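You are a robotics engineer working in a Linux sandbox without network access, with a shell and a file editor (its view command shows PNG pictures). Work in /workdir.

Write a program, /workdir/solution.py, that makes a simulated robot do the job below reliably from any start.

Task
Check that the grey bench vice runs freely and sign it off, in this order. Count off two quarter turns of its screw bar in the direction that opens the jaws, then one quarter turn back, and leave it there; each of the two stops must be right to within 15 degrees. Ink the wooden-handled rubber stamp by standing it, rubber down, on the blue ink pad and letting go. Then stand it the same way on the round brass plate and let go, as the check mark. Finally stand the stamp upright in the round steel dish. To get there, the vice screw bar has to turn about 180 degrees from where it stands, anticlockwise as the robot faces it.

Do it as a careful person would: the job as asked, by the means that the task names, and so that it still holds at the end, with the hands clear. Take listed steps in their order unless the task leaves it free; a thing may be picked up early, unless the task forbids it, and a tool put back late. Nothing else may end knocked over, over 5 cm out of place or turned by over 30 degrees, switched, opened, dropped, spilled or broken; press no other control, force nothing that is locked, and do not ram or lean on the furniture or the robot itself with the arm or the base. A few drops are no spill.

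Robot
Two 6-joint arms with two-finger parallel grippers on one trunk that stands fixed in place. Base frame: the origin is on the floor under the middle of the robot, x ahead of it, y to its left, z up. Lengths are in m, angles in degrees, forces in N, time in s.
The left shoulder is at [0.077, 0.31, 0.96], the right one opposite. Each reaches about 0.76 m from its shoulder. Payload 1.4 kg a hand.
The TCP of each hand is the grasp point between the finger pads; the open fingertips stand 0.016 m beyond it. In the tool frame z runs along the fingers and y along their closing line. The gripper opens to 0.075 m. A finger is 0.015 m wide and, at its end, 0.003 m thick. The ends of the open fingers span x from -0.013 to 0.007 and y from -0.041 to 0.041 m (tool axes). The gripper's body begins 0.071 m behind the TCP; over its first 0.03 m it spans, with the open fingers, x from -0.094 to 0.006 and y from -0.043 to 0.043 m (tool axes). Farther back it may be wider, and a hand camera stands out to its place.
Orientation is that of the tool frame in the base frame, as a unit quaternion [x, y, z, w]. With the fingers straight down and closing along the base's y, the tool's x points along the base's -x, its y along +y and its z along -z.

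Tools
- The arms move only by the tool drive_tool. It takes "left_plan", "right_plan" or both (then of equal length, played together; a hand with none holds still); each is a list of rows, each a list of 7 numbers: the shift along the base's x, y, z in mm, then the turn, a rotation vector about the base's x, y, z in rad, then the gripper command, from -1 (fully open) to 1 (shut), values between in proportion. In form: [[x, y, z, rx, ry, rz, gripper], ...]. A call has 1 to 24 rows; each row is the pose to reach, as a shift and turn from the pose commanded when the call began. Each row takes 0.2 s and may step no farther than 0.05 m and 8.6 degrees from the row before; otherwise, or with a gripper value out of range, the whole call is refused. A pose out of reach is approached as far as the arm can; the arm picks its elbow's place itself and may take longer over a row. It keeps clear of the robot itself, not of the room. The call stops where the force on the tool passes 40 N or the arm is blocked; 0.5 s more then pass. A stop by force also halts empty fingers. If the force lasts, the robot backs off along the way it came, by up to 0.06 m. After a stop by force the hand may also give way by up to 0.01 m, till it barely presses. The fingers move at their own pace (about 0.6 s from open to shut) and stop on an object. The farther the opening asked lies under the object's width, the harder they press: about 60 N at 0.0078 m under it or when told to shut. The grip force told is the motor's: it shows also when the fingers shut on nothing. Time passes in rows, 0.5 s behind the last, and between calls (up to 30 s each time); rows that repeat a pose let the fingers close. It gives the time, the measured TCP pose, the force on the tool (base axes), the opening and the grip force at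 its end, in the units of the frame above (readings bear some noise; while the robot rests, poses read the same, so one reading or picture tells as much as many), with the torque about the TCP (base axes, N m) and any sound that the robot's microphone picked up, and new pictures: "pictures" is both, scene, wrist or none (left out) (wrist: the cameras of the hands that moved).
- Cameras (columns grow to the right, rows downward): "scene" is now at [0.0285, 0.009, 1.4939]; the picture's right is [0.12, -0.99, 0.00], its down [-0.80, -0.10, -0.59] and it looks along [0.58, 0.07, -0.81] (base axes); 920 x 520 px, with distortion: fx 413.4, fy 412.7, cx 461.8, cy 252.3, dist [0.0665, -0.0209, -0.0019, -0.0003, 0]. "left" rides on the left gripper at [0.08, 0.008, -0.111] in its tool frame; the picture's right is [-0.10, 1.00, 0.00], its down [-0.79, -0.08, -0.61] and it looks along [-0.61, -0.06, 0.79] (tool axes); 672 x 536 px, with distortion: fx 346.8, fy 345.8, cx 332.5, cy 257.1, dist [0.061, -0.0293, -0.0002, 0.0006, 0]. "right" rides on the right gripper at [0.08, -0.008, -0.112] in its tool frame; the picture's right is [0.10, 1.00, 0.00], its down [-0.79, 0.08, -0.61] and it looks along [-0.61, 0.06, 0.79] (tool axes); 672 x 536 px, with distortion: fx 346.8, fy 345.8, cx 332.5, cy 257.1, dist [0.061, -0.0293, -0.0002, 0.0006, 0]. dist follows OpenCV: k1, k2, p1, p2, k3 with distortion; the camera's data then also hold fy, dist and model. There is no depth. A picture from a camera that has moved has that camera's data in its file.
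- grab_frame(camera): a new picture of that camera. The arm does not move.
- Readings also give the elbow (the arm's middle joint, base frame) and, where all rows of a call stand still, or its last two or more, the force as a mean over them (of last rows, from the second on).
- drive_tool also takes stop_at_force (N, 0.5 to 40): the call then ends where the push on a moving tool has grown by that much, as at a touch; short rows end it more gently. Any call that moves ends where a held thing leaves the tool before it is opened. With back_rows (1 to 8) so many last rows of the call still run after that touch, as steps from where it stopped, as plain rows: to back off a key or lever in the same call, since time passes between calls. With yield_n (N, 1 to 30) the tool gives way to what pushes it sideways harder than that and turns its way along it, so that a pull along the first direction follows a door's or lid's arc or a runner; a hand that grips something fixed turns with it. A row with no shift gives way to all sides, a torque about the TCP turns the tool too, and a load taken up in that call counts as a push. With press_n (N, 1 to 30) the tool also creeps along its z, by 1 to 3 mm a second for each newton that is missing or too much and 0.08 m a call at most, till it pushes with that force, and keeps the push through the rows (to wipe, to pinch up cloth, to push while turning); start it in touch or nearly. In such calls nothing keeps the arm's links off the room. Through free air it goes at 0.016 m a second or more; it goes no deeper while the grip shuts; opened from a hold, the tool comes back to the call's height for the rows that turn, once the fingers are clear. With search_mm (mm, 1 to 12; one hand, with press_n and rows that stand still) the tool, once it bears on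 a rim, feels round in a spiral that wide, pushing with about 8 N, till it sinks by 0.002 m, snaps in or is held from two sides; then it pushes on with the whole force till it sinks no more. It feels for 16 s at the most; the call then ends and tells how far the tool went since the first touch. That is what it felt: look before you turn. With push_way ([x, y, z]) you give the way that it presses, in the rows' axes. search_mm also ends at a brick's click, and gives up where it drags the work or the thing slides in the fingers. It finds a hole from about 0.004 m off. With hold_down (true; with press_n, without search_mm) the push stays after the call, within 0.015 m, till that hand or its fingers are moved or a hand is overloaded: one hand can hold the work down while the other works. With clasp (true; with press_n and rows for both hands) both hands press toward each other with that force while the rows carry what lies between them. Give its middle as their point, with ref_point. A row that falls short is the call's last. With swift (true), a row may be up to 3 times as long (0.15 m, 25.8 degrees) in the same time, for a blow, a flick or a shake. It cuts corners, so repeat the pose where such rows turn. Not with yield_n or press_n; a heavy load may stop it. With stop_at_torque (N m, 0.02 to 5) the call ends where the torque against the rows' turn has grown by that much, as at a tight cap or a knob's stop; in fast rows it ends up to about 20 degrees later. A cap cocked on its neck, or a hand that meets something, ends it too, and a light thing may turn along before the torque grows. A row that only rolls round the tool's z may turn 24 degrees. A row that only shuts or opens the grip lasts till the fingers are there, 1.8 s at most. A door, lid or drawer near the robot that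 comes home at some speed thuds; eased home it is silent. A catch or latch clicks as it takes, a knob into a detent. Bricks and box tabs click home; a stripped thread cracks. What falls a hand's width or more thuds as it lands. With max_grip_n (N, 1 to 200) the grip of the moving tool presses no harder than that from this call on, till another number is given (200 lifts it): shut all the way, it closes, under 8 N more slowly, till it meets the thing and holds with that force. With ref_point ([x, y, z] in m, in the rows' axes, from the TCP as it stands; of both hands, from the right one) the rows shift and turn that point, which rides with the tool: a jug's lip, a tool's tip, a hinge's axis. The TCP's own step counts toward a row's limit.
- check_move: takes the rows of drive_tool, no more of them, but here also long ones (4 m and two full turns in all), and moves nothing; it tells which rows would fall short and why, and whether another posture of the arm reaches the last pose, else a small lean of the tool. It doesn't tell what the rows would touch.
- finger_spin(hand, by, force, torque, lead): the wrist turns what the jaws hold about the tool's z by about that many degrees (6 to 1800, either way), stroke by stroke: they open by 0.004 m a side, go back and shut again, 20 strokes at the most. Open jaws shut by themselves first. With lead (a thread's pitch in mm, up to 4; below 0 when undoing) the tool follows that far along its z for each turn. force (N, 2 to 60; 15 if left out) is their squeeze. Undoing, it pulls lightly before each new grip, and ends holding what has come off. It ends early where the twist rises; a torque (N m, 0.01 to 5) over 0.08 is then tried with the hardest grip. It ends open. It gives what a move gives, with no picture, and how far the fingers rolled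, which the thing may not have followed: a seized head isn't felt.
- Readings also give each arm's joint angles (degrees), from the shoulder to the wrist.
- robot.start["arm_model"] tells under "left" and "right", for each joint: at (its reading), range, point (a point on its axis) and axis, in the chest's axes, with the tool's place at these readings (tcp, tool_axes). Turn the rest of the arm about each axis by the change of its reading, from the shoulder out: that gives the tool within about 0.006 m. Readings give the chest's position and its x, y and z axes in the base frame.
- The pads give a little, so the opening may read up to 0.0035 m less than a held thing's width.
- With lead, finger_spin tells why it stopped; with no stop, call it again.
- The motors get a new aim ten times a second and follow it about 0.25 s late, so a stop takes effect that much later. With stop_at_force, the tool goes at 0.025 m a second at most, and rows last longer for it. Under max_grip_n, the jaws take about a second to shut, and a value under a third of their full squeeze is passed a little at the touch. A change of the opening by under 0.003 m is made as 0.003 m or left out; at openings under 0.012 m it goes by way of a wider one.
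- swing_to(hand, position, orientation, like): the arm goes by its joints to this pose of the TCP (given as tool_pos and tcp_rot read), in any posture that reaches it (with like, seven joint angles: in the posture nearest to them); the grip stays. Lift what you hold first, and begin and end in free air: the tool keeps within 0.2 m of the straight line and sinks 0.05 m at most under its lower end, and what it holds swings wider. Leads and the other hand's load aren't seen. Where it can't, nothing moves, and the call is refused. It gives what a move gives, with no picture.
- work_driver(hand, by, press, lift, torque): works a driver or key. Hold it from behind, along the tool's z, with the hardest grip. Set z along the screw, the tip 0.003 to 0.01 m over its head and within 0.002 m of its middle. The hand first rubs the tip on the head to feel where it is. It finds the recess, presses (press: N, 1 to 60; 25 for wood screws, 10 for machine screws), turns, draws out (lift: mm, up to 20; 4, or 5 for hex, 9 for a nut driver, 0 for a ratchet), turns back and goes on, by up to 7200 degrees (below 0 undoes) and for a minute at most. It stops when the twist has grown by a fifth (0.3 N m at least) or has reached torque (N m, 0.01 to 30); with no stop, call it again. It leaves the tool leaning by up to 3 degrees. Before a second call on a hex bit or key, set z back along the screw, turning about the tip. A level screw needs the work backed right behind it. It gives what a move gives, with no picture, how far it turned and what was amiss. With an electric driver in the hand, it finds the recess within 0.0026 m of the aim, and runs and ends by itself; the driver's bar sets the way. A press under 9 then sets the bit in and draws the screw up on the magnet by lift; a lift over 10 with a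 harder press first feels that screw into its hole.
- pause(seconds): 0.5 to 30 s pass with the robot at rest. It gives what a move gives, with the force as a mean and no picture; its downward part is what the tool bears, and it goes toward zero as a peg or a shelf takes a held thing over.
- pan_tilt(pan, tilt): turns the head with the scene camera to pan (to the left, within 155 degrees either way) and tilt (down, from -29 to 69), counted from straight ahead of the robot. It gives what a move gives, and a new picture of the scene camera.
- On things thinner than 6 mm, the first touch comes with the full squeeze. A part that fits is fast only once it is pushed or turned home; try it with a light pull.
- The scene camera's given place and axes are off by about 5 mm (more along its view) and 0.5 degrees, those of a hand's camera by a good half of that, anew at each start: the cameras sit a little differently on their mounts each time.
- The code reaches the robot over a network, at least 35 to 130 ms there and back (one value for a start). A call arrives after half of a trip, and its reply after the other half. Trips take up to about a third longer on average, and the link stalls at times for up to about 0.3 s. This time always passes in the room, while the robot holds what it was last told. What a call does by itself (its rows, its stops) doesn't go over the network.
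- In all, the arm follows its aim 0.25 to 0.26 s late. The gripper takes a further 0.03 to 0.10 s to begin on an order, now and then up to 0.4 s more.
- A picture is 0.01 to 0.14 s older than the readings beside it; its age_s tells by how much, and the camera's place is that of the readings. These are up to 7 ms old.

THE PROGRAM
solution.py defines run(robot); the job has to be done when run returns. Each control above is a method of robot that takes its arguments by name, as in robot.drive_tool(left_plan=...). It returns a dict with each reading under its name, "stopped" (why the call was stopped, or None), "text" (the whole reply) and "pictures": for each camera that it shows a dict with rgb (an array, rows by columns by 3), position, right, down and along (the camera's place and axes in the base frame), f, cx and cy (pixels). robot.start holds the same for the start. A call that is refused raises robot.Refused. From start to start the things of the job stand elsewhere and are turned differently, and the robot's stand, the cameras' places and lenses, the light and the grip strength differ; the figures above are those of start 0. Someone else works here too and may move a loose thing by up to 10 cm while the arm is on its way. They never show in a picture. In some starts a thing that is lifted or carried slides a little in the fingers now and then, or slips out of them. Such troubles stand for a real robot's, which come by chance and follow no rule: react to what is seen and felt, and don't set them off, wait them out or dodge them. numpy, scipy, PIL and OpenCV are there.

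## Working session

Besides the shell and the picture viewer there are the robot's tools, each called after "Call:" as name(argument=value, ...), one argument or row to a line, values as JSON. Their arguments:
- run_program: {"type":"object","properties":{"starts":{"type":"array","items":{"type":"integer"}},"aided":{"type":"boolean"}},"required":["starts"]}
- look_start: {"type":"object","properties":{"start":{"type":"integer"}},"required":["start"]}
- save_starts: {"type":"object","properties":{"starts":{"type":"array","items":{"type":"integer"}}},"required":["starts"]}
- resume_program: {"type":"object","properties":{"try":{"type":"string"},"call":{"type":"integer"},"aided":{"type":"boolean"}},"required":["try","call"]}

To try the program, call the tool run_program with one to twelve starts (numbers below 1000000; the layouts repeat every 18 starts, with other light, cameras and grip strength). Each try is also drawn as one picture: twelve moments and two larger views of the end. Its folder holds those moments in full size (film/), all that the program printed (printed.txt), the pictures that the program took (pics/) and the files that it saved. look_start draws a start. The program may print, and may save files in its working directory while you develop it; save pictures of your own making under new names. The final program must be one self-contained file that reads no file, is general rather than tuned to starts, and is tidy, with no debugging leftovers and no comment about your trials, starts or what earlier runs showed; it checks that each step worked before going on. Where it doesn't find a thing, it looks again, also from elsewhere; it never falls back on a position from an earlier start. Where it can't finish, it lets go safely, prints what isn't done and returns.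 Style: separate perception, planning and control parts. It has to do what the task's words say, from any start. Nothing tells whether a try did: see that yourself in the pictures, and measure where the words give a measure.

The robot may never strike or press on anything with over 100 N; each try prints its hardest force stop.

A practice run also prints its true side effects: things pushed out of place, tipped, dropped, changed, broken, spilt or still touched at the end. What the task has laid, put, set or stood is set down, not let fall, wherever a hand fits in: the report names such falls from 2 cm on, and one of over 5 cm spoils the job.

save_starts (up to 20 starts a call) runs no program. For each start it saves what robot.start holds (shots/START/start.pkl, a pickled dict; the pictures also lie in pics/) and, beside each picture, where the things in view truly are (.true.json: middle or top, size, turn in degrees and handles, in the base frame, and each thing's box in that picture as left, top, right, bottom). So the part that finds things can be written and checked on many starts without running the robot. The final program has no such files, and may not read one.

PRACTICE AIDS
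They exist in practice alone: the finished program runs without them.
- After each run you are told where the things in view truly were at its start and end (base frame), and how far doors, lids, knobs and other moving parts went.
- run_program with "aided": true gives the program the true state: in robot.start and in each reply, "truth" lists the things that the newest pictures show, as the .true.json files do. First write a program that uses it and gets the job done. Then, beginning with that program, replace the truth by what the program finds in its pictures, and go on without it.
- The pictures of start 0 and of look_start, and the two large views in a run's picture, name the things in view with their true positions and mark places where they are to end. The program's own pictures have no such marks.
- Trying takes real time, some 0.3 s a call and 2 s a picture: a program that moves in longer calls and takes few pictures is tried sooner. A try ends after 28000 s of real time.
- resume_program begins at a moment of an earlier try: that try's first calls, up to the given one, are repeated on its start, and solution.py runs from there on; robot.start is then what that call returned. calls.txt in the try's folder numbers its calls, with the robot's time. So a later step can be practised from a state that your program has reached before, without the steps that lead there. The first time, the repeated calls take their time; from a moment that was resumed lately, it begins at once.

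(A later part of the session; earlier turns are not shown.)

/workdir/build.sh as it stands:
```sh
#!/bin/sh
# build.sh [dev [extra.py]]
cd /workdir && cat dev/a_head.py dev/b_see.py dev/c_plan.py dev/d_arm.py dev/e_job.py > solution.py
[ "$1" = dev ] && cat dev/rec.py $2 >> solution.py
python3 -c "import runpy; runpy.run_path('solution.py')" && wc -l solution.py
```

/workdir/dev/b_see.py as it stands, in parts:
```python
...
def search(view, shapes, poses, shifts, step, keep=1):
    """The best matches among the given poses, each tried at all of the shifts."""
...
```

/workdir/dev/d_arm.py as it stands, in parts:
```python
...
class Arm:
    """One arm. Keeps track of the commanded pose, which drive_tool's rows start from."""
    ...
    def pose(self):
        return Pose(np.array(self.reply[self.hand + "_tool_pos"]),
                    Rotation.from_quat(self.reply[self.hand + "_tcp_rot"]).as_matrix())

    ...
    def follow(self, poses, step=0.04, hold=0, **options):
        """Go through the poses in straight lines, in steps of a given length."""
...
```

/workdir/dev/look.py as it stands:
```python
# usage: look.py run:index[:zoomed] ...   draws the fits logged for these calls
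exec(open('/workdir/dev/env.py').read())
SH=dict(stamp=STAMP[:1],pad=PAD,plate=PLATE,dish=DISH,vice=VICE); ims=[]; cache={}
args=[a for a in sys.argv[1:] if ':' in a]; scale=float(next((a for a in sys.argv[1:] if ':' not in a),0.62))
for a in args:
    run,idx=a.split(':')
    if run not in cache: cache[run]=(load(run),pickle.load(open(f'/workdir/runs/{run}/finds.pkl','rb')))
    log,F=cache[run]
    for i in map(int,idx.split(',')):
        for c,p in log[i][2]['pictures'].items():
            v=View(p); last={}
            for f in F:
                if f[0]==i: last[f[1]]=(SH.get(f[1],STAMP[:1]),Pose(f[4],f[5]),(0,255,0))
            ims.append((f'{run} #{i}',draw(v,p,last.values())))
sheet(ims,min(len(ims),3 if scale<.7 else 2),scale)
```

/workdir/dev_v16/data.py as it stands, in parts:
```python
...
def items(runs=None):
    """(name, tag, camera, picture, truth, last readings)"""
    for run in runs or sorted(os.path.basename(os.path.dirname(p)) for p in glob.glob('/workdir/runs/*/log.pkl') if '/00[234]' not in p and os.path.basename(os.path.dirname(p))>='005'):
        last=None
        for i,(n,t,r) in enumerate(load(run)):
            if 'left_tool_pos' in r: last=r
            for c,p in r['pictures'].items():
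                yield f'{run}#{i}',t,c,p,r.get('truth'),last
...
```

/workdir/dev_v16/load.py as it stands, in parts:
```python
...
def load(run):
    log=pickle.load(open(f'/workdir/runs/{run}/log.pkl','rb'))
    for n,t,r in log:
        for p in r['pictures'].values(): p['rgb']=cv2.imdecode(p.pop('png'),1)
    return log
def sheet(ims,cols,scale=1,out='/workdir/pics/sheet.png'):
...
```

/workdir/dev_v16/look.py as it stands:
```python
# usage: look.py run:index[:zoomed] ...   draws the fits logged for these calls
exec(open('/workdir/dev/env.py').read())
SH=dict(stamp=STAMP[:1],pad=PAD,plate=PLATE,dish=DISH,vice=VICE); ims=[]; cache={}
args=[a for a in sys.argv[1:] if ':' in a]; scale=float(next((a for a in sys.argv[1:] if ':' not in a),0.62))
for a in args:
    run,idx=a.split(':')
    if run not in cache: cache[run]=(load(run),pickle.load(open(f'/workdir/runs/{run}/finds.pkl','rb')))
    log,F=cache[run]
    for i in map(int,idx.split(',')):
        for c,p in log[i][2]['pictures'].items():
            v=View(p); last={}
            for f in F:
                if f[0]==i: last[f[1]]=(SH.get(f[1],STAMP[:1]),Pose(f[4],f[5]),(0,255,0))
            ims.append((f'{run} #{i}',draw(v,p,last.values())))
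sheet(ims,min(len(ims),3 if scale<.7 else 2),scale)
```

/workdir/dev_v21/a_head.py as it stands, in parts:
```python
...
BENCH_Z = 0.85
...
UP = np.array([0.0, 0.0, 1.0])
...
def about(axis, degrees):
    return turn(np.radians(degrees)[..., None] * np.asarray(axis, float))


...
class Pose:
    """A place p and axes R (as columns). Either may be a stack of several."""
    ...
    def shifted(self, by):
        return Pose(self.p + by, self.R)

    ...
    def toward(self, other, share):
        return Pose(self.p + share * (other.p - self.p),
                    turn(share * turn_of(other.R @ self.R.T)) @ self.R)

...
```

```bash
cd /workdir && for s in 5 8; do cat runs/024_start$s/trace.txt | cut -c1-330 | head -24; echo; done; grep -h -A1 DROP runs/024_*/trace.txt | cut -c1-130 | grep -v '^--' | paste - - | cut -c1-170
```

```text
#5 t8.8 survey TRUE [0.699, -0.118, 0.889] yaw 160.0 tilt 0 z 0.85 | vice 0.61 0.423,0.307 | angle 80>0.8 lead 0.41 | vice 0.66 0.423,0.306 | angle 80>0.0 lead 0.40 | angle 1>0.5 lead 0.41
#6 t12.9 stand_stamp.survey TRUE [0.699, -0.118, 0.889] yaw 160.0 tilt 0 z 0.85 | pad 0.89 0.659,0.099 y-2 | plate 0.93 0.575,-0.025 | dish 0.80 0.545,-0.272 | stamp 0.89 0.689,-0.116 y161
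  plan right tilt 60 head 10 to 0.548,0.140 yaw -159 final False
#9 t23.8 pick_up.seen.look TRUE [0.699, -0.118, 0.889] yaw 160.0 tilt 0 z 0.85 | stamp 0.74 d[4,-6,-22] r[-1,3,0] | stamp 0.74 d[1,0,-1] r[-1,3,0]
#12 t28.9 pick_up.seen.look TRUE [0.699, -0.118, 0.889] yaw 160.0 tilt 0 z 0.85 | stamp 0.70 d[6,1,6] r[-1,2,1] | stamp 0.71 d[3,1,0] r[-1,2,0] | gap 28.1
  DROP at foot height 4 lean 8
#20 t44.9 stand_stamp.survey TRUE [0.692, -0.119, 0.889] yaw 161.0 tilt 0 z 0.85 | pad 0.90 0.659,0.099 y-2 | plate 0.93 0.575,-0.025 | dish 0.79 0.545,-0.272 | stamp 0.89 0.683,-0.117 y161
  plan right tilt 60 head -10 to 0.548,0.140 yaw -149 final False
#23 t56.0 pick_up.seen.look TRUE [0.692, -0.119, 0.889] yaw 161.0 tilt 0 z 0.85 | stamp 0.68 d[5,-10,-19] r[-2,3,1] | stamp 0.68 d[2,-1,-1] r[-2,2,0]
#26 t60.9 pick_up.seen.look TRUE [0.692, -0.119, 0.889] yaw 161.0 tilt 0 z 0.85 | stamp 0.72 d[4,3,4] r[1,4,0] | stamp 0.73 d[2,0,0] r[1,3,0] | gap 27.7
#34 t74.4 set_down.sight.look TRUE [0.534, 0.145, 0.929] yaw -151.0 tilt 4 z 0.889 | stamp 0.68 d[-1,1,2] r[-1,-1,0]
#37 t78.2 set_down.sight.look TRUE [0.534, 0.148, 0.897] yaw -150.0 tilt 4 z 0.857 | stamp 0.67 d[0,0,0] r[0,0,0] | miss[3,3,8]
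#45 t94.7 stand_stamp.survey TRUE [0.538, 0.15, 0.889] yaw -150.0 tilt 0 z 0.85 | pad 0.90 0.658,0.101 y-3 | plate 0.93 0.520,0.021 | dish 0.80 0.545,-0.272 | stamp 0.90 0.530,0.146 y32
  plan left tilt 55 head 25 to 0.658,0.101 yaw -3 final True
#48 t104.8 pick_up.seen.look TRUE [0.538, 0.15, 0.889] yaw -150.0 tilt 0 z 0.85 | stamp 0.73 d[1,4,-1] r[1,0,-2]
#51 t109.0 pick_up.seen.look TRUE [0.538, 0.15, 0.889] yaw -150.0 tilt 0 z 0.85 | stamp 0.69 d[3,0,-1] r[0,1,0] | gap 28.9
#58 t118.8 set_down.sight.look TRUE [0.655, 0.097, 0.931] yaw 178.0 tilt 2 z 0.891 | stamp 0.65 d[1,-2,0] r[1,0,0] | pad 0.86 d[5,2,-1] r[1,-1,-1]
#61 t122.5 set_down.sight.look TRUE [0.658, 0.101, 0.913] yaw 178.0 tilt 2 z 0.873 | stamp 0.64 d[1,0,0] r[0,0,0] | pad 0.85 d[3,0,0] r[0,1,0] | miss[1,-1,3]
#68 t136.0 stand_stamp.survey TRUE [0.662, 0.103, 0.903] yaw 179.0 tilt 0 z 0.864 | pad 0.77 0.657,0.102 y176 | plate 0.93 0.520,0.020 | dish 0.80 0.545,-0.272 | stamp 0.87 0.669,0.102 y175
#69 t137.8 stand_stamp.survey TRUE [0.662, 0.103, 0.903] yaw 179.0 tilt 0 z 0.864 | pad 0.77 0.657,0.101 y-3 | plate 0.93 0.520,0.020 | dish 0.80 0.545,-0.272 | stamp 0.87 0.670,0.102 y175
  plan left tilt 55 head -20 to 0.520,0.020 yaw 175 final True
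#72 t146.1 pick_up.seen.look TRUE [0.662, 0.103, 0.903] yaw 179.0 tilt 0 z 0.864 | stamp 0.55 d[-3,0,-2] r[0,0,3]
#75 t150.1 pick_up.seen.look TRUE [0.662, 0.103, 0.903] yaw 179.0 tilt 0 z 0.864 | stamp 0.55 d[2,-1,0] r[1,1,-1] | gap 28.9
  DROP at foot height 15 lean 2

#5 t9.5 survey TRUE [0.599, -0.179, 0.889] yaw -156.0 tilt 0 z 0.85 | vice 0.57 0.324,0.158 | angle 80>-0.8 lead 0.23 | vice 0.63 0.324,0.157 | angle 80>-0.8 lead 0.22 | angle -1>-1.5 lead 0.20
#6 t13.6 stand_stamp.survey TRUE [0.599, -0.179, 0.889] yaw -156.0 tilt 0 z 0.85 | pad 0.91 0.439,-0.026 y89 | plate 0.93 0.447,-0.179 | dish 0.81 0.582,-0.421 | stamp 0.89 0.593,-0.177 y23
  plan right tilt 40 head -10 to 0.439,-0.026 yaw 88 final True
#9 t20.7 pick_up.seen.look TRUE [0.599, -0.179, 0.889] yaw -156.0 tilt 0 z 0.85 | stamp 0.64 d[-10,-10,-10] r[-2,3,4] | stamp 0.64 d[0,0,0] r[-2,3,4]
#12 t25.8 pick_up.seen.look TRUE [0.599, -0.179, 0.889] yaw -156.0 tilt 0 z 0.85 | stamp 0.67 d[5,3,0] r[0,1,-1] | gap 29.1
  DROP at foot height 39 lean 5
#24 t46.4 stand_stamp.survey TRUE [0.503, -0.06, 0.896] yaw -125.0 tilt 6 z 0.854 | pad 0.91 0.439,-0.026 y88 | plate 0.93 0.447,-0.179 | dish 0.80 0.582,-0.421 | stamp 0.88 0.505,-0.063 y55
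  plan right tilt 35 head 15 to 0.439,-0.026 yaw 85 final True
#27 t53.8 pick_up.seen.look TRUE [0.503, -0.06, 0.896] yaw -125.0 tilt 6 z 0.854 | stamp 0.61 d[-13,-15,-1] r[-7,1,3] | stamp 0.62 d[0,0,0] r[-7,2,3]
#30 t58.9 pick_up.seen.look TRUE [0.503, -0.06, 0.896] yaw -125.0 tilt 6 z 0.854 | stamp 0.64 d[4,2,0] r[-1,1,-1] | gap 29.1
#36 t67.9 set_down.sight.look TRUE [0.437, -0.011, 0.942] yaw -99.0 tilt 8 z 0.899 | stamp 0.59 d[1,0,1] r[0,0,0] | pad 0.88 d[0,-14,-4] r[-2,-1,5]
#40 t73.3 set_down.sight.look TRUE [0.434, -0.028, 0.92] yaw -97.0 tilt 3 z 0.88 | stamp 0.60 d[0,0,0] r[0,0,0] | pad 0.87 d[1,0,-2] r[0,1,-1] | miss[1,1,1]
#47 t86.2 stand_stamp.survey TRUE [0.438, -0.028, 0.903] yaw -97.0 tilt 0 z 0.864 | pad 0.79 0.438,-0.026 y88 | plate 0.93 0.448,-0.179 | dish 0.80 0.582,-0.421 | stamp 0.82 0.445,-0.029 y81
#48 t88.5 stand_stamp.survey TRUE [0.438, -0.028, 0.903] yaw -97.0 tilt 0 z 0.864 | pad 0.79 0.438,-0.026 y88 | plate 0.93 0.447,-0.179 | dish 0.80 0.582,-0.421 | stamp 0.81 0.446,-0.029 y81
  plan right tilt 35 head 25 to 0.447,-0.179 yaw 81 final True
#51 t95.8 pick_up.seen.look TRUE [0.438, -0.028, 0.903] yaw -97.0 tilt 0 z 0.864 | stamp 0.52 d[-1,-12,-9] r[1,-2,-4]
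#54 t99.9 pick_up.seen.look TRUE [0.438, -0.028, 0.903] yaw -97.0 tilt 0 z 0.864 | stamp 0.58 d[-1,1,0] r[-4,2,5] | gap 29.1
  DROP at foot height 44 lean 2
#65 t116.8 stand_stamp.survey TRUE [0.434, -0.109, 0.897] yaw -102.0 tilt 22 z 0.849 | pad 0.90 0.439,-0.024 y89 | plate 0.87 0.447,-0.179 | dish 0.80 0.582,-0.421 | stamp 0.59 0.432,-0.118 y65
#66 t118.8 stand_stamp.survey TRUE [0.434, -0.109, 0.897] yaw -102.0 tilt 22 z 0.849 | pad 0.90 0.439,-0.024 y89 | plate 0.89 0.447,-0.180 | dish 0.84 0.582,-0.422 | stamp 0.56 0.432,-0.119 y67
#67 t120.9 stand_stamp.survey TRUE [0.434, -0.109, 0.897] yaw -102.0 tilt 22 z 0.849 | pad 0.89 0.439,-0.024 y90 | plate 0.87 0.447,-0.179 | dish 0.78 0.581,-0.420 | stamp 0.57 0.432,-0.118 y64
#68 t123.3 stand_stamp.survey TRUE [0.434, -0.109, 0.897] yaw -102.0 tilt 22 z 0.849 | pad 0.89 0.438,-0.025 y90 | plate 0.89 0.446,-0.181 | dish 0.82 0.582,-0.423 | stamp 0.56 0.431,-0.119 y63
#69 t125.8 stand_stamp.survey TRUE [0.434, -0.109, 0.897] yaw -102.0 tilt 22 z 0.849 | pad 0.89 0.439,-0.024 y90 | plate 0.87 0.448,-0.180 | dish 0.82 0.583,-0.421 | stamp 0.55 0.433,-0.118 y64

  DROP at foot height 38 lean 1	#25 t47.8 stand_stamp.survey TRUE [0.558, -0.06, 0.889] yaw 60.0 tilt 0 z 0.85 | pad 0.91 0.548,0.054 y91 | plate 0.91 0.530,-0.15
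  DROP at foot height 24 lean 2	#64 t119.5 stand_stamp.survey TRUE [0.551, 0.051, 0.903] yaw 90.0 tilt 0 z 0.864 | pad 0.80 0.547,0.054 y91 | plate 0.91 0.530,-0.
  DROP at foot height 76 lean 2	#104 t185.0 stand_stamp.survey TRUE [0.565, -0.325, 0.903] yaw 94.0 tilt 0 z 0.864 | pad 0.92 0.548,0.054 y91 | plate 0.90 0.530,-
  DROP at foot height 1 lean 2	#23 t40.8 stand_stamp.survey TRUE [0.617, -0.195, 0.889] yaw 83.0 tilt 0 z 0.85 | pad 0.91 0.551,0.011 y110 | plate 0.90 0.485,-0.
  DROP at foot height 15 lean 2	#64 t112.5 stand_stamp.survey TRUE [0.547, 0.006, 0.903] yaw 110.0 tilt 0 z 0.864 | pad 0.71 0.550,0.011 y110 | plate 0.90 0.485,-
  DROP at foot height 75 lean 3	#103 t177.8 stand_stamp.survey TRUE [0.493, -0.373, 0.886] yaw -82.0 tilt 108 z 0.845 | pad 0.91 0.551,0.011 y111 | plate 0.90 0.4
  DROP at foot height 2 lean 3	#24 t42.6 stand_stamp.survey TRUE [0.602, -0.165, 0.889] yaw -152.0 tilt 0 z 0.85 | pad 0.91 0.496,0.015 y103 | plate 0.92 0.498,-
  DROP at foot height 42 lean 3	#66 t119.0 stand_stamp.survey TRUE [0.416, -0.103, 0.866] yaw -28.0 tilt 89 z 0.849 | pad 0.91 0.495,0.016 y97 | plate 0.92 0.498,
  DROP at foot height 11 lean 2	#22 t40.7 stand_stamp.survey TRUE [0.637, -0.198, 0.889] yaw -34.0 tilt 0 z 0.85 | pad 0.93 0.533,0.004 y133 | plate 0.93 0.531,-0
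  DROP at foot height 15 lean 2	#61 t108.5 stand_stamp.survey TRUE [0.531, -0.006, 0.903] yaw -46.0 tilt 0 z 0.864 | pad 0.82 0.534,0.002 y131 | plate 0.93 0.531,
  DROP at foot height 78 lean 2	#104 t177.6 stand_stamp.survey TRUE [0.605, -0.433, 0.88] yaw 42.0 tilt 89 z 0.863 | pad 0.93 0.534,0.003 y133 | plate 0.93 0.531,
  DROP at foot height 4 lean 8	#20 t44.9 stand_stamp.survey TRUE [0.692, -0.119, 0.889] yaw 161.0 tilt 0 z 0.85 | pad 0.90 0.659,0.099 y-2 | plate 0.93 0.575,-0.
  DROP at foot height 15 lean 2	#87 t168.3 stand_stamp.survey TRUE [0.659, 0.1, 0.903] yaw 180.0 tilt 0 z 0.864 | pad 0.78 0.657,0.101 y-3 | plate 0.93 0.520,0.02
  DROP at foot height 72 lean 5	#128 t239.0 stand_stamp.survey TRUE [0.524, -0.272, 0.88] yaw 168.0 tilt 89 z 0.863 | pad 0.90 0.658,0.101 y-3 | plate 0.93 0.520,
  DROP at foot height 42 lean 3	#23 t44.7 stand_stamp.survey TRUE [0.694, -0.08, 0.866] yaw 126.0 tilt 89 z 0.849 | pad 0.89 0.533,0.016 y88 | plate 0.93 0.569,-0
  DROP at foot height 14 lean 1	#20 t41.6 stand_stamp.survey TRUE [0.615, -0.08, 0.889] yaw 149.0 tilt 0 z 0.85 | pad 0.92 0.423,0.007 y85 | plate 0.93 0.492,-0.1
  DROP at foot height 39 lean 4	  NOTE 64 set_down.bring.set_fingers heard: thud, thud
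  DROP at foot height 39 lean 5	#24 t46.4 stand_stamp.survey TRUE [0.503, -0.06, 0.896] yaw -125.0 tilt 6 z 0.854 | pad 0.91 0.439,-0.026 y88 | plate 0.93 0.447,-
  DROP at foot height 44 lean 2	#65 t116.8 stand_stamp.survey TRUE [0.434, -0.109, 0.897] yaw -102.0 tilt 22 z 0.849 | pad 0.90 0.439,-0.024 y89 | plate 0.87 0.44
```

```bash
cd /workdir && cat dev/calls.py; python3 dev/calls.py 024_start5 right 20 45 | cut -c1-230; python3 dev/look.py 024_start5:20,23,26,34,37,45
```

```text
import sys; sys.path.insert(0,'/workdir/dev')
import pickle,numpy as np
np.set_printoptions(precision=4,suppress=True,linewidth=170)
log=pickle.load(open(f'/workdir/runs/{sys.argv[1]}/log.pkl','rb')); h=sys.argv[2]
for i in range(int(sys.argv[3]),int(sys.argv[4])+1):
    n,t,r=log[i]; s=next((q for q in (r.get('truth') or []) if q['name']=='rubber stamp'),None)
    print(i,r.get('time_s'),t[-28:],r[h+'_tool_pos'],'aim',r.get('aim'),'F',r[h+'_contact_force'],'g',r[h+'_finger_gap'],r[h+'_joint angles'] if len(sys.argv)>5 else '',[l[-120:] for l in r['text'].split('\n') if 'reach' in l or 'stopped' in l])
20 44.9 stand_stamp.survey [0.2565, -0.5329, 1.0598] aim None F [3.5, -1.5, 2.0] g 0.0749  []
21 53.8 carry_stamp.pick_up.travel [0.6184, -0.1084, 1.0611] aim [0.62, -0.1059, 1.06] F [-1.5, -0.7, 0.1] g 0.0749  []
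22 55.2 nd_stamp.carry_stamp.pick_up [0.6351, -0.1069, 0.942] aim [0.6371, -0.1089, 0.9364] F [-4.2, -2.2, -0.9] g 0.0749  []
23 56.0 pick_up.seen.look [0.6352, -0.1073, 0.9419] aim [0.6371, -0.1089, 0.9364] F [-5.0, -2.0, -0.4] g 0.0749  []
24 59.3 nd_stamp.carry_stamp.pick_up [0.7055, -0.1259, 0.8891] aim [0.7069, -0.1276, 0.8816] F [-12.1, -4.9, 0.6] g 0.0749  []
25 60.1 carry_stamp.pick_up.reach [0.7072, -0.1274, 0.8812] aim [0.7082, -0.1293, 0.8742] F [-9.2, -3.4, -0.4] g 0.0749  []
26 60.9 pick_up.seen.look [0.7073, -0.1275, 0.8813] aim [0.7082, -0.1293, 0.8742] F [-5.1, -1.5, 0.2] g 0.0749  []
27 63.1 carry_stamp.pick_up.reach [0.7176, -0.124, 0.8864] aim [0.7175, -0.1271, 0.8781] F [-12.1, -3.8, -0.1] g 0.0749  []
28 64.8 ry_stamp.pick_up.set_fingers [0.718, -0.1242, 0.8868] aim [0.7175, -0.1271, 0.8781] F [-3.3, -0.5, 0.6] g 0.0277  []
29 66.0 bring.bring.reach [0.7144, -0.1261, 0.8967] aim [0.7182, -0.1266, 0.92] F [4.7, 3.3, -2.6] g 0.0277  []
30 67.4 bring.bring.reach [0.718, -0.1239, 0.9393] aim [0.7206, -0.125, 0.9516] F [6.9, 2.4, 0.2] g 0.0277  []
31 68.6 bring.bring.reach [0.7192, -0.1244, 0.9387] aim [0.7211, -0.1249, 0.941] F [9.0, 4.4, 1.4] g 0.0277  []
32 69.6 bring.bring.reach [0.7184, -0.1238, 0.9326] aim [0.7201, -0.1244, 0.9311] F [7.1, 2.1, 0.9] g 0.0277  []
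33 73.6 bring.bring.reach [0.5547, 0.1467, 0.9264] aim [0.5547, 0.1503, 0.9275] F [-7.6, -7.0, -1.7] g 0.0277  []
34 74.4 set_down.sight.look [0.5546, 0.1469, 0.9266] aim [0.5547, 0.1503, 0.9275] F [-4.6, -5.9, -1.5] g 0.0277  []
35 76.6 bring.bring.reach [0.5561, 0.15, 0.9036] aim [0.5546, 0.1534, 0.898] F [4.3, 3.7, 1.0] g 0.0277  []
36 77.4 bring.bring.reach [0.5542, 0.1505, 0.8964] aim [0.5528, 0.1532, 0.8915] F [6.4, 4.4, 1.1] g 0.0277  []
37 78.2 set_down.sight.look [0.5535, 0.1501, 0.8947] aim [0.5528, 0.1532, 0.8915] F [0.7, 0.2, 2.1] g 0.0277  []
38 80.3 bring.bring.reach [0.5548, 0.1516, 0.8874] aim [0.5533, 0.1529, 0.876] F [-1.3, -2.0, 2.0] g 0.0277  []
39 81.3 bring.bring.reach [0.5567, 0.1533, 0.8873] aim [0.5525, 0.1511, 0.8678] F [-6.6, -6.8, 1.6] g 0.0277  []
40 82.2 bring.bring.reach [0.5568, 0.1531, 0.8874] aim [0.5497, 0.1475, 0.8598] F [-1.1, -0.5, 3.2] g 0.0277  []
41 84.0 _down.touch_down.set_fingers [0.5527, 0.1495, 0.8729] aim [0.5497, 0.1475, 0.8598] F [-1.4, -1.7, 0.9] g 0.0749  []
42 86.4 d_stamp.carry_stamp.withdraw [0.4947, 0.1005, 1.0577] aim [0.4913, 0.0987, 1.06] F [4.1, 3.6, -0.1] g 0.0749  []
43 91.8 carry_stamp.withdraw.travel [0.4307, -0.4509, 1.0592] aim None F [1.7, -1.0, -0.6] g 0.0749  []
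44 93.6 carry_stamp.withdraw.travel [0.2549, -0.5316, 1.0601] aim [0.2528, -0.5299, 1.06] F [3.5, -1.5, 3.5] g 0.0749  []
45 94.7 stand_stamp.survey [0.2547, -0.5314, 1.0596] aim None F [2.6, -0.6, 2.1] g 0.0749  []
```

View /workdir/runs/024_start5/film.png

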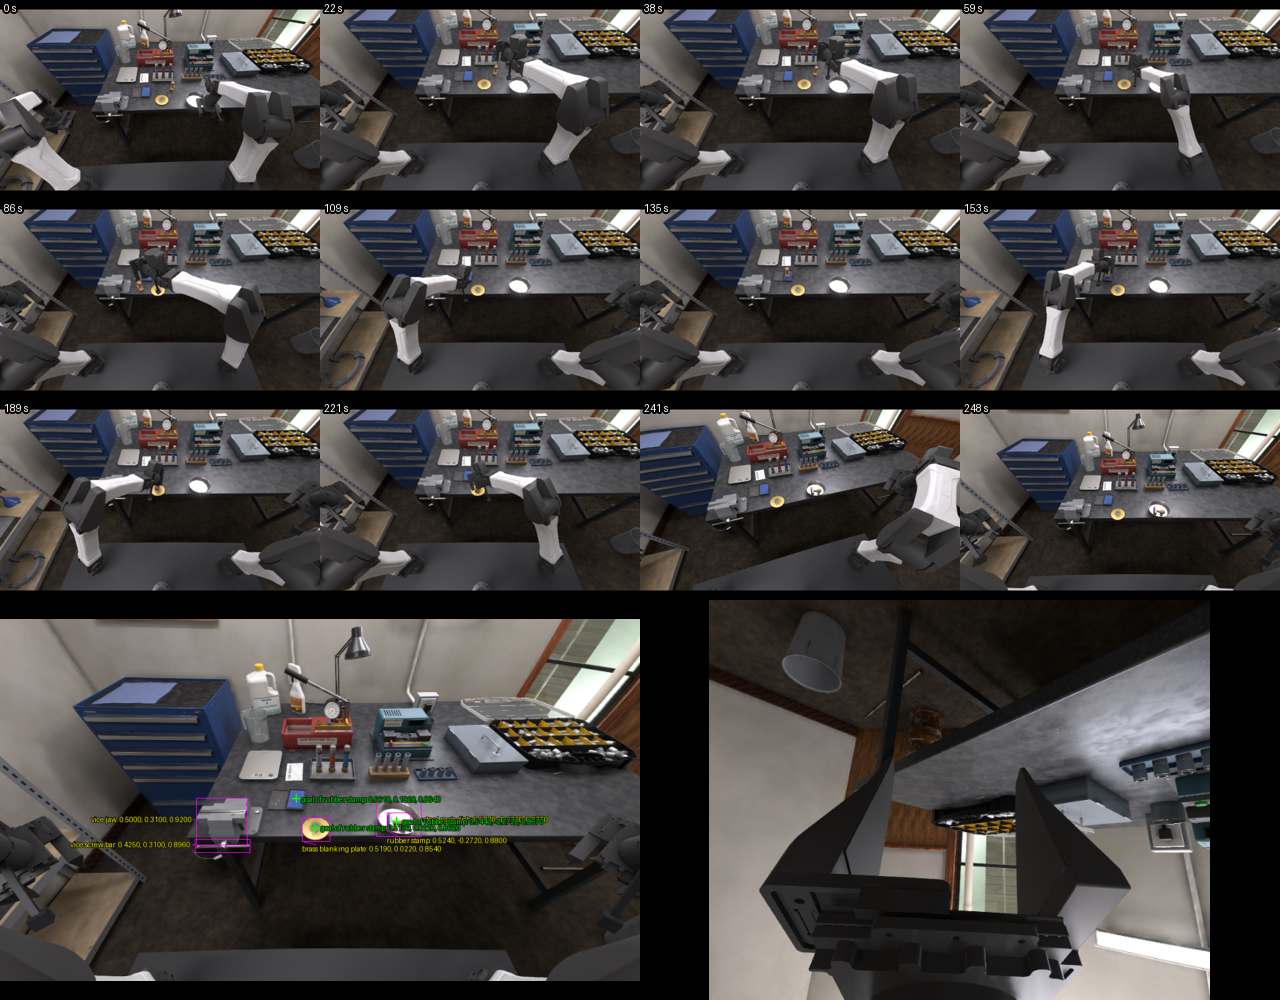

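```bash
cd /workdir && python3 - <<'P'
import pickle,numpy as np
log=pickle.load(open('runs/024_start5/log.pkl','rb'))
for i,(n,t,r) in enumerate(log[:50]):
    if r.get('pictures'):
        T={q['name']:q for q in r.get('truth') or []}
        p=T.get('brass blanking plate'); print(i,r.get('time_s'),t,p and (p['centre'],p['yaw']), [ (c,np.round(v['position'],3).tolist()) for c,v in r['pictures'].items()])
P
```

```text
0 0.0 start ([0.575, -0.025, 0.854], 81.0) [('scene', [0.034, -0.002, 1.501]), ('right', [0.319, -0.308, 1.0]), ('left', [0.249, 0.539, 1.005])]
5 8.8 survey ([0.575, -0.025, 0.854], 81.0) [('scene', [0.027, -0.0, 1.492])]
6 12.9 stand_stamp.survey ([0.575, -0.025, 0.854], 81.0) [('scene', [0.027, -0.0, 1.492])]
9 23.8 pick_up.seen.look ([0.575, -0.025, 0.854], 81.0) [('right', [0.505, -0.156, 0.926])]
12 28.9 pick_up.seen.look ([0.575, -0.025, 0.854], 81.0) [('right', [0.58, -0.151, 0.865])]
20 44.9 stand_stamp.survey ([0.575, -0.025, 0.854], 81.0) [('scene', [0.027, -0.0, 1.492])]
23 56.0 pick_up.seen.look ([0.575, -0.025, 0.854], 81.0) [('right', [0.499, -0.091, 0.927])]
26 60.9 pick_up.seen.look ([0.575, -0.025, 0.854], 81.0) [('right', [0.572, -0.11, 0.868])]
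34 74.4 set_down.sight.look ([0.519, 0.022, 0.855], 108.0) [('right', [0.453, 0.057, 0.913])]
37 78.2 set_down.sight.look ([0.519, 0.022, 0.855], 108.0) [('right', [0.454, 0.058, 0.881])]
45 94.7 stand_stamp.survey ([0.519, 0.022, 0.855], 108.0) [('scene', [0.027, -0.0, 1.492])]
48 104.8 pick_up.seen.look ([0.519, 0.022, 0.855], 108.0) [('left', [0.359, 0.075, 0.947])]
```

View /workdir/pics/sheet.png

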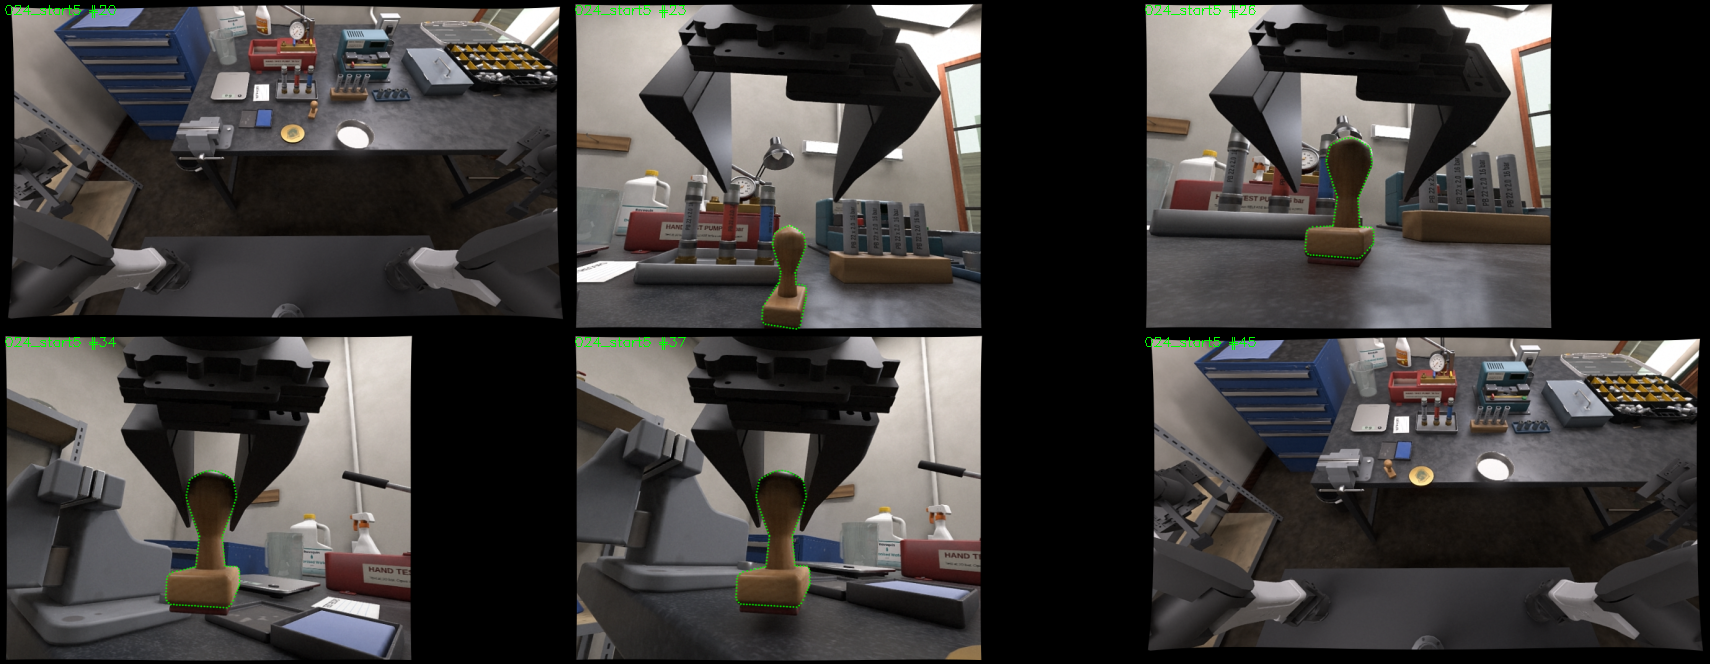

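```bash
cd /workdir && sed -n 28,36p runs/024_start5/calls.txt | cut -c1-700
```

```text
28 64.8 s drive_tool
29 66.0 s drive_tool
30 67.4 s drive_tool
31 68.6 s drive_tool
32 69.6 s drive_tool
33 73.6 s drive_tool
34 74.4 s drive_tool
35 76.6 s drive_tool
36 77.4 s drive_tool
```

```bash
cd /workdir && cat > dev/x_replay.py <<'P'

LIFT = 0.0
def real_run(robot):
    arm = Arm.__new__(Arm); arm.robot = robot; arm.hand = 'right'; arm.reply = robot.start; arm.opening = 0.0
    arm.aim = Pose(np.array([0.7201, -0.1244, 0.9311]), arm.pose.R)
    def plate(r): return next(((q['centre'], q['yaw']) for q in r['truth'] if q['name'].startswith('brass')), None)
    def stamp(r): return next(((q['centre'], q['foot_top_z']) for q in r['truth'] if q['name'].startswith('rubber')), None)
    goal = Pose(np.array([0.5547, 0.1503, 0.9275 + LIFT]), about(UP, 50.0) @ arm.aim.R)
    if LIFT: arm.follow([arm.aim.shifted(LIFT * UP)])
    begin = arm.aim
    for share in (0.15, 0.3, 0.45, 0.6, 0.8, 1.0):
        arm.follow([begin.toward(goal, share)], 0.02, pictures='both')
        print(share, arm.pose.p.round(4).tolist(), arm.aim.p.round(4).tolist(), plate(arm.reply), stamp(arm.reply))
P
./build.sh dev dev/x_replay.py
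```

```text
1206 solution.py
```

Call:
resume_program(
  try="024_start5",
  call=32,
  aided=true,
)

```text
start 5: the program ran to its end; ended at 77 s after 6 calls; force stops 0; side effects: stamp is still touched; picture: runs/025_start5/film.png
truly, at the start (base frame, m): vice screw bar middle [0.425, 0.31, 0.896], turned to 0.0 degrees (shut 0.0, open 200.0); rubber stamp middle [0.699, -0.118, 0.889], turned 160.0 degrees; ink pad top [0.662, 0.1, 0.864], turned -2.0 degrees; brass blanking plate middle [0.575, -0.025, 0.854], turned 81.0 degrees; steel parts dish middle [0.544, -0.272, 0.871], turned -90.0 degrees; vice jaw middle [0.5, 0.31, 0.92], slid to 0.0 (shut 0.0, open 0.08); pipe stand middle [0.815, -0.3, 0.867], turned -90.0 degrees; pipe stub middle [0.815, -0.32, 0.913], turned -120.0 degrees; pipe stub middle [0.815, -0.28, 0.913], turned -105.0 degrees; pipe stub middle [0.815, -0.36, 0.913], turned -135.0 degrees; pipe stub middle [0.815, -0.24, 0.913], turned -90.0 degrees; stop end middle [0.813, -0.453, 0.873], turned -90.0 degrees
truly, at the end (base frame, m): vice screw bar middle [0.425, 0.31, 0.896], turned to 0.0 degrees (shut 0.0, open 200.0); rubber stamp middle [0.534, 0.145, 0.932], turned -151.0 degrees; ink pad top [0.662, 0.1, 0.864], turned -2.0 degrees; steel parts dish middle [0.544, -0.272, 0.871], turned -90.0 degrees; ink pad middle [0.663, 0.136, 0.858], turned -2.0 degrees; vice jaw middle [0.5, 0.31, 0.92], slid to 0.0 (shut 0.0, open 0.08); kitchen scale tare button middle [0.804, 0.225, 0.869], slid to -0.0 (shut 0.0, open 0.002); index card middle [0.85, 0.125, 0.851], turned 2.0 degrees; grey test piece middle [0.85, 0.01, 0.921], turned -90.0 degrees; red test piece middle [0.85, -0.05, 0.921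], turned -70.0 degrees; kitchen scale middle [0.89, 0.28, 0.859], turned -90.0 degrees; steel tray middle [0.85, -0.05, 0.862], turned -92.0 degrees; blue test piece middle [0.85, -0.11, 0.921], turned -50.0 degrees
truly, parts that move: vice screw bar turns from 0 (shut) to 200 (open) degrees: 0 at the start, 0 to 0 on the way, 0 at the end; vice jaw slides from 0 (shut) to 80 (open) mm: 0 at the start, 0 to 0 on the way, 0 at the end; kitchen scale tare button slides from 0 (shut) to 2 (open) mm: -0 at the start, -0 to -0 on the way, -0 at the end
0.15 [0.6943, -0.0855, 0.9217] [0.6953, -0.0832, 0.9306] ([0.575, -0.025, 0.854], 81.0) ([0.655, -0.089, 0.893], [0.851, 0.935])
0.3 [0.6662, -0.0466, 0.908] [0.6705, -0.042, 0.93] ([0.575, -0.025, 0.854], 81.0) ([0.643, -0.044, 0.911], [0.87, 0.951])
0.45 [0.645, -0.0043, 0.9152] [0.6457, -0.0008, 0.9295] ([0.575, -0.025, 0.854], 81.0) ([0.622, -0.003, 0.918], [0.878, 0.958])
0.6 [0.6196, 0.0373, 0.9145] [0.6209, 0.0404, 0.9289] ([0.575, -0.025, 0.854], 81.0) ([0.597, 0.038, 0.917], [0.877, 0.957])
0.8 [0.5853, 0.0901, 0.9141] [0.5878, 0.0954, 0.9282] ([0.575, -0.025, 0.854], 81.0) ([0.564, 0.089, 0.917], [0.876, 0.957])
1.0 [0.5541, 0.1461, 0.9296] [0.5547, 0.1503, 0.9275] None ([0.534, 0.145, 0.932], [0.892, 0.973])
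```

```bash
cd /workdir && python3 - <<'P'
import pickle,numpy as np,cv2
log=pickle.load(open('runs/025_start5/log.pkl','rb'))
ims=[]
for i,(n,t,r) in enumerate(log[:5]):
    s=next((q for q in r.get('truth') or [] if q['name']=='rubber stamp'),None)
    print(i,r['time_s'],r['right_joint angles'],r['right_contact_force'],s and (s['centre'],s['tilt']),{c:p.get('age_s') for c,p in r['pictures'].items()})
    if i==1: print(r['text'][:900])
    if 'right' in r['pictures'] and 0<i<4: ims.append(cv2.imdecode(r['pictures']['right']['png'],1)[...,::-1])
cv2.imwrite('pics/sheet.png',cv2.resize(np.hstack(ims),None,fx=.65,fy=.65))
P
```

```text
0 69.6 [20.2, 65.5, 0.0, 32.8, 25.2, 116.0, 16.2] [7.1, 2.4, 1.1] ([0.69, -0.119, 0.933], 2) {}
1 70.8 [23.4, 58.1, 0.0, 49.3, 15.4, 112.8, 14.2] [-9.1, -4.6, -2.7] ([0.655, -0.089, 0.893], 6) {'scene': 0.028, 'right': 0.029}
time_s: 70.8
left_tool_pos: [0.2528, 0.5296, 1.059]
left_tcp_rot: [-0.407, 0.877, 0.109, 0.23]
left_contact_force: [0.3, 0.7, 0.8]
left_moment: [-0.01, 0.03, -0.02]
left_finger_gap: 0.0749
left_grip_force: 0.1
left_joint angles: [-49.9, -9.3, 0.0, 97.2, 62.6, 90.2, -0.1]
left_elbow: [0.045, 0.2831, 1.221]
right_tool_pos: [0.6943, -0.0855, 0.9217]
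right_tcp_rot: [0.025, 0.866, -0.013, 0.5]
right_contact_force: [-9.1, -4.6, -2.7]
right_moment: [0.08, -0.1, -0.03]
right_finger_gap: 0.0277
right_grip_force: 51.4
right_joint angles: [23.4, 58.1, 0.0, 49.3, 15.4, 112.8, 14.2]
right_elbow: [0.2839, -0.2029, 1.099]
right joints allow a turn about the tool's z of: [100.0, -130.0]
chest position: [-0.0, -0.0001, 0.96]
chest axes: [[1.0, 0.0, 0.0], [0.0, 1.0, 0.0], [0.0, 0.0, 1.0]]
head pan, tilt: [0.0, 55.9]
2 72.0 [26.7, 55.0, 0.0, 57.2, 11.8, 109.3, 11.9] [-5.7, -3.1, -1.8] ([0.643, -0.044, 0.911], 4) {'scene': 0.053, 'right': 0.054}
3 73.2 [30.2, 52.4, 0.0, 61.2, 8.6, 105.8, 9.4] [1.8, -0.2, -1.0] ([0.622, -0.003, 0.918], 3) {'scene': 0.038, 'right': 0.04}
4 74.5 [33.7, 51.4, 0.0, 63.2, 7.3, 102.2, 7.6] [6.5, 5.4, -0.4] ([0.597, 0.038, 0.917], 3) {'scene': 0.034, 'right': 0.035}
```

View /workdir/pics/sheet.png

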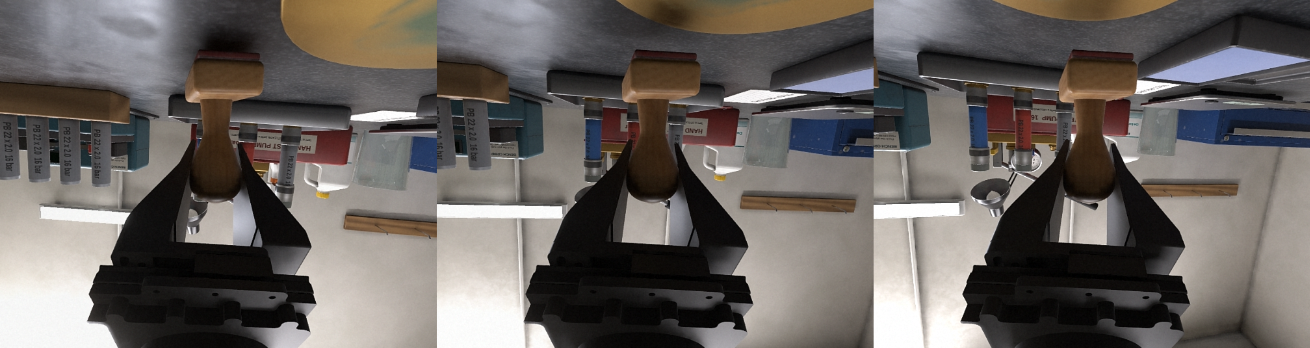

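```bash
cd /workdir && python3 - <<'P'
import glob,re,numpy as np
for f in sorted(glob.glob('runs/01[4-7]*/trace.txt')+glob.glob('runs/02[14]*/trace.txt')):
    L=[l for l in open(f) if 'stand_stamp.survey' in l]
    out=[]
    for k in('pad','plate','dish'):
        P=[(float(m[1]),float(m[2]),float(m[3]),l.split()[0]) for l in L for m in [re.search(k+r' (\d\.\d\d) (-?[\d.]+),(-?[\d.]+)',l)] if m and float(m[1])>0.6]
        if not P: continue
        d=[1000*np.hypot(p[1]-P[0][1],p[2]-P[0][2]) for p in P]
        if max(d)>3.5: out.append(f'{k} '+' '.join(f'{p[3]}:{x:.0f}' for p,x in zip(P,d)))
    if out: print(f[5:-10],'|'.join(out))
P
```

```text
017_start304 plate #35:0 #57:1 #58:1 #81:1 #82:1 #106:0 #107:2 #108:1 #109:4 #110:1|dish #35:0 #57:0 #58:0 #81:0 #82:0 #106:0 #107:2 #108:1 #109:4 #110:1
021_start6 pad #32:0 #60:3 #61:4 #85:0 #86:0 #112:2
024_start1 pad #6:0 #23:0 #46:1 #47:1 #64:1 #86:0 #87:0 #103:0 #104:1 #105:1 #106:5 #107:2|plate #6:0 #23:0 #46:1 #47:0 #64:1 #86:0 #87:0 #103:0 #104:2 #105:1 #106:5 #107:1|dish #6:0 #23:0 #46:0 #47:0 #64:0 #86:0 #87:0 #103:1 #104:2 #105:1 #106:5 #107:3
024_start3 pad #6:0 #24:1 #49:1 #50:1 #66:0 #67:2 #68:1 #69:4 #70:1|plate #6:0 #24:0 #49:0 #50:0 #66:0 #67:1 #68:1 #69:4 #70:1|dish #6:0 #24:0 #49:0 #50:0 #66:0 #67:2 #68:2 #69:4 #70:1
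024_start4 pad #6:0 #22:1 #47:2 #48:2 #61:2 #87:1 #88:1 #104:1 #105:3 #106:4 #107:8 #108:2|plate #6:0 #22:0 #47:0 #48:0 #61:0 #87:1 #88:1 #104:0 #105:2 #106:3 #107:7 #108:1|dish #6:0 #22:0 #47:0 #48:0 #61:0 #87:0 #88:0 #104:0 #105:4 #106:2 #107:7 #108:1
024_start5 pad #6:0 #20:0 #45:2 #68:4 #69:3 #87:3 #111:2 #112:2 #128:2 #129:1 #130:3 #131:2 #132:2|plate #6:0 #20:0 #45:72 #68:71 #69:71 #87:72 #111:72 #112:72 #128:71 #129:71 #130:71 #131:73 #132:70
024_start6 pad #6:0 #23:0 #24:4 #25:2 #26:4 #27:4
024_start7 pad #6:0 #20:0 #48:1 #49:1 #68:1 #69:3 #70:2 #71:4 #72:2|plate #6:0 #20:0 #48:0 #49:0 #68:0 #69:2 #70:2 #71:5 #72:1|dish #6:0 #20:0 #48:0 #49:0 #68:0 #69:3 #70:2 #71:5 #72:1
```

```bash
cd /workdir && cat > dev/x_replay.py <<'P'

def real_run(robot):
    arm = Arm.__new__(Arm); arm.robot = robot; arm.hand = 'right'; arm.reply = robot.start; arm.opening = 0.0
    arm.aim = Pose(np.array([0.7201, -0.1244, 0.9311]), arm.pose.R)
    def show(tag):
        r = arm.reply; s = next((q for q in r['truth'] if q['name'].startswith('rubber')), None)
        print(tag, 't', r['time_s'], 'read-aim', (1000 * (arm.pose.p - arm.aim.p)).round().astype(int), 'true-read', (1000 * (s['centre'] - arm.pose.p)).round().astype(int), 'foot', round(1000 * (s['foot_top_z'][0] - BENCH_Z)), 'tilt', s['tilt'], 'q', r['right_joint angles'])
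    def go(pose, step, tag, again=0):
        arm.follow([pose], step, pictures='wrist'); show(tag)
        for _ in range(again): arm.follow([arm.aim], pictures='wrist'); show('   still')
    home = arm.aim; goal = Pose(np.array([0.5547, 0.1503, 0.9275]), about(UP, 50.0) @ arm.aim.R)
    go(home.toward(goal, 0.15), 0.02, 'in fast', 2)
    go(home.shifted(0.03 * UP), 0.02, 'out up', 1)
    home = arm.aim; goal = goal.shifted(0.03 * UP)
    go(home.toward(goal, 0.15), 0.02, 'in fast', 1)
    go(home, 0.02, 'out', 1)
    go(home.toward(goal, 0.15), 0.007, 'in slow', 1)
    go(home, 0.02, 'out')
    go(home.toward(goal, 0.07), 0.02, 'in .07')
    go(home, 0.02, 'out')
    go(home.toward(goal, 0.25), 0.02, 'in .25')
    go(home, 0.02, 'out')
    go(home.toward(goal, 0.4), 0.02, 'in .4')
P
./build.sh dev dev/x_replay.py
```

```text
1216 solution.py
```

Call:
resume_program(
  try="024_start5",
  call=32,
  aided=true,
)

```text
start 5: the program ran to its end; ended at 90 s after 17 calls; force stops 0; side effects: stamp is still touched; picture: runs/026_start5/film.png
truly, at the start (base frame, m): vice screw bar middle [0.425, 0.31, 0.896], turned to 0.0 degrees (shut 0.0, open 200.0); rubber stamp middle [0.699, -0.118, 0.889], turned 160.0 degrees; ink pad top [0.662, 0.1, 0.864], turned -2.0 degrees; brass blanking plate middle [0.575, -0.025, 0.854], turned 81.0 degrees; steel parts dish middle [0.544, -0.272, 0.871], turned -90.0 degrees; vice jaw middle [0.5, 0.31, 0.92], slid to 0.0 (shut 0.0, open 0.08); pipe stand middle [0.815, -0.3, 0.867], turned -90.0 degrees; pipe stub middle [0.815, -0.32, 0.913], turned -120.0 degrees; pipe stub middle [0.815, -0.28, 0.913], turned -105.0 degrees; pipe stub middle [0.815, -0.36, 0.913], turned -135.0 degrees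; pipe stub middle [0.815, -0.24, 0.913], turned -90.0 degrees; stop end middle [0.813, -0.453, 0.873], turned -90.0 degrees
truly, at the end (base frame, m): vice screw bar middle [0.425, 0.31, 0.896], turned to 0.0 degrees (shut 0.0, open 200.0); rubber stamp middle [0.617, -0.022, 0.939], turned 179.0 degrees; ink pad top [0.662, 0.1, 0.864], turned -2.0 degrees; brass blanking plate middle [0.575, -0.025, 0.854], turned 81.0 degrees; steel parts dish middle [0.544, -0.272, 0.871], turned -90.0 degrees; ink pad middle [0.663, 0.136, 0.858], turned -2.0 degrees; grey test piece middle [0.85, 0.01, 0.921], turned -90.0 degrees; red test piece middle [0.85, -0.05, 0.921], turned -70.0 degrees; blue test piece middle [0.85, -0.11, 0.921], turned -50.0 degrees; steel tray middle [0.85, -0.05, 0.862], turned -92.0 degrees; index card middle [0.85, 0.125, 0.851], turned 2.0 degrees; pipe stub middle [0.815, -0.24, 0.913], turned -90.0 degrees; kitchen scale tare button middle [0.804, 0.225, 0.869], slid to -0.0 (shut 0.0, open 0.002); pipe stub middle [0.815, -0.28, 0.913], turned -105.0 degrees; pipe stand middle [0.815, -0.3, 0.867], turned -90.0 degrees; vice jaw middle [0.5, 0.31, 0.92], slid to 0.0 (shut 0.0, open 0.08)
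truly, parts that move: vice screw bar turns from 0 (shut) to 200 (open) degrees: 0 at the start, 0 to 0 on the way, 0 at the end; vice jaw slides from 0 (shut) to 80 (open) mm: 0 at the start, 0 to 0 on the way, 0 at the end; kitchen scale tare button slides from 0 (shut) to 2 (open) mm: -0 at the start, -0 to -0 on the way, -0 at the end
in fast t 70.8 read-aim [-1 -2 -9] true-read [-39  -3 -29] foot 1 tilt 6 q [23.4, 58.1, 0.0, 49.3, 15.4, 112.8, 14.2]
   still t 71.6 read-aim [-1 -2 -9] true-read [-25   4   3] foot 34 tilt 2 q [23.4, 58.2, 0.0, 49.3, 15.6, 112.8, 14.2]
   still t 72.4 read-aim [-1 -2 -8] true-read [-24   3   2] foot 35 tilt 2 q [23.4, 58.1, 0.0, 49.2, 15.6, 112.8, 14.2]
out up t 73.6 read-aim [-4  3 -9] true-read [-9 14 37] foot 99 tilt 3 q [20.4, 70.2, 0.0, 18.2, 35.8, 115.7, 15.8]
   still t 74.4 read-aim [ -8   1 -33] true-read [-6 15 69] foot 105 tilt 4 q [20.3, 72.4, 0.0, 17.5, 37.5, 115.7, 15.7]
in fast t 75.6 read-aim [ 1 -2 -3] true-read [-30   1  38] foot 104 tilt 6 q [23.3, 57.8, 0.0, 42.3, 21.8, 112.5, 14.0]
   still t 76.4 read-aim [ 0 -2  9] true-read [-27   2   8] foot 88 tilt 3 q [23.3, 56.1, 0.0, 43.7, 20.8, 112.6, 14.0]
out t 77.7 read-aim [-5  3 -9] true-read [-11  14  42] foot 104 tilt 3 q [20.4, 70.4, 0.0, 17.5, 36.6, 115.5, 16.1]
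   still t 78.6 read-aim [ -7   2 -29] true-read [-8 14 74] foot 114 tilt 5 q [20.3, 72.8, 0.0, 15.9, 38.1, 115.6, 16.1]
in slow t 80.7 read-aim [ 1 -2 11] true-read [-37  -3 -25] foot 56 tilt 3 q [23.3, 56.5, 0.0, 42.6, 21.5, 112.6, 14.1]
   still t 81.5 read-aim [-1 -3  2] true-read [-28   2  -4] foot 69 tilt 2 q [23.3, 56.9, 0.0, 42.8, 22.3, 112.5, 14.1]
out t 82.7 read-aim [-4  2 -8] true-read [-10  12  39] foot 101 tilt 3 q [20.3, 71.1, 0.0, 16.0, 37.3, 115.5, 15.8]
in .07 t 83.7 read-aim [ 2 -2  9] true-read [-25   3  27] foot 106 tilt 5 q [21.5, 61.8, 0.0, 32.6, 27.0, 114.6, 15.3]
out t 84.7 read-aim [ -5   3 -16] true-read [-20  10  30] foot 85 tilt 1 q [20.4, 69.9, 0.0, 19.9, 35.4, 115.5, 16.1]
in .25 t 86.3 read-aim [ 1 -1 -1] true-read [-43  -7 -14] foot 55 tilt 2 q [25.6, 54.3, 0.0, 48.8, 18.1, 110.3, 12.6]
out t 87.9 read-aim [ -4   3 -16] true-read [-15  13  28] foot 84 tilt 1 q [20.3, 70.2, 0.0, 19.4, 35.4, 115.5, 15.9]
in .4 t 89.9 read-aim [ 1 -2  3] true-read [-38  -6 -24] foot 48 tilt 4 q [29.1, 50.6, 0.0, 55.2, 14.5, 107.1, 10.5]
```

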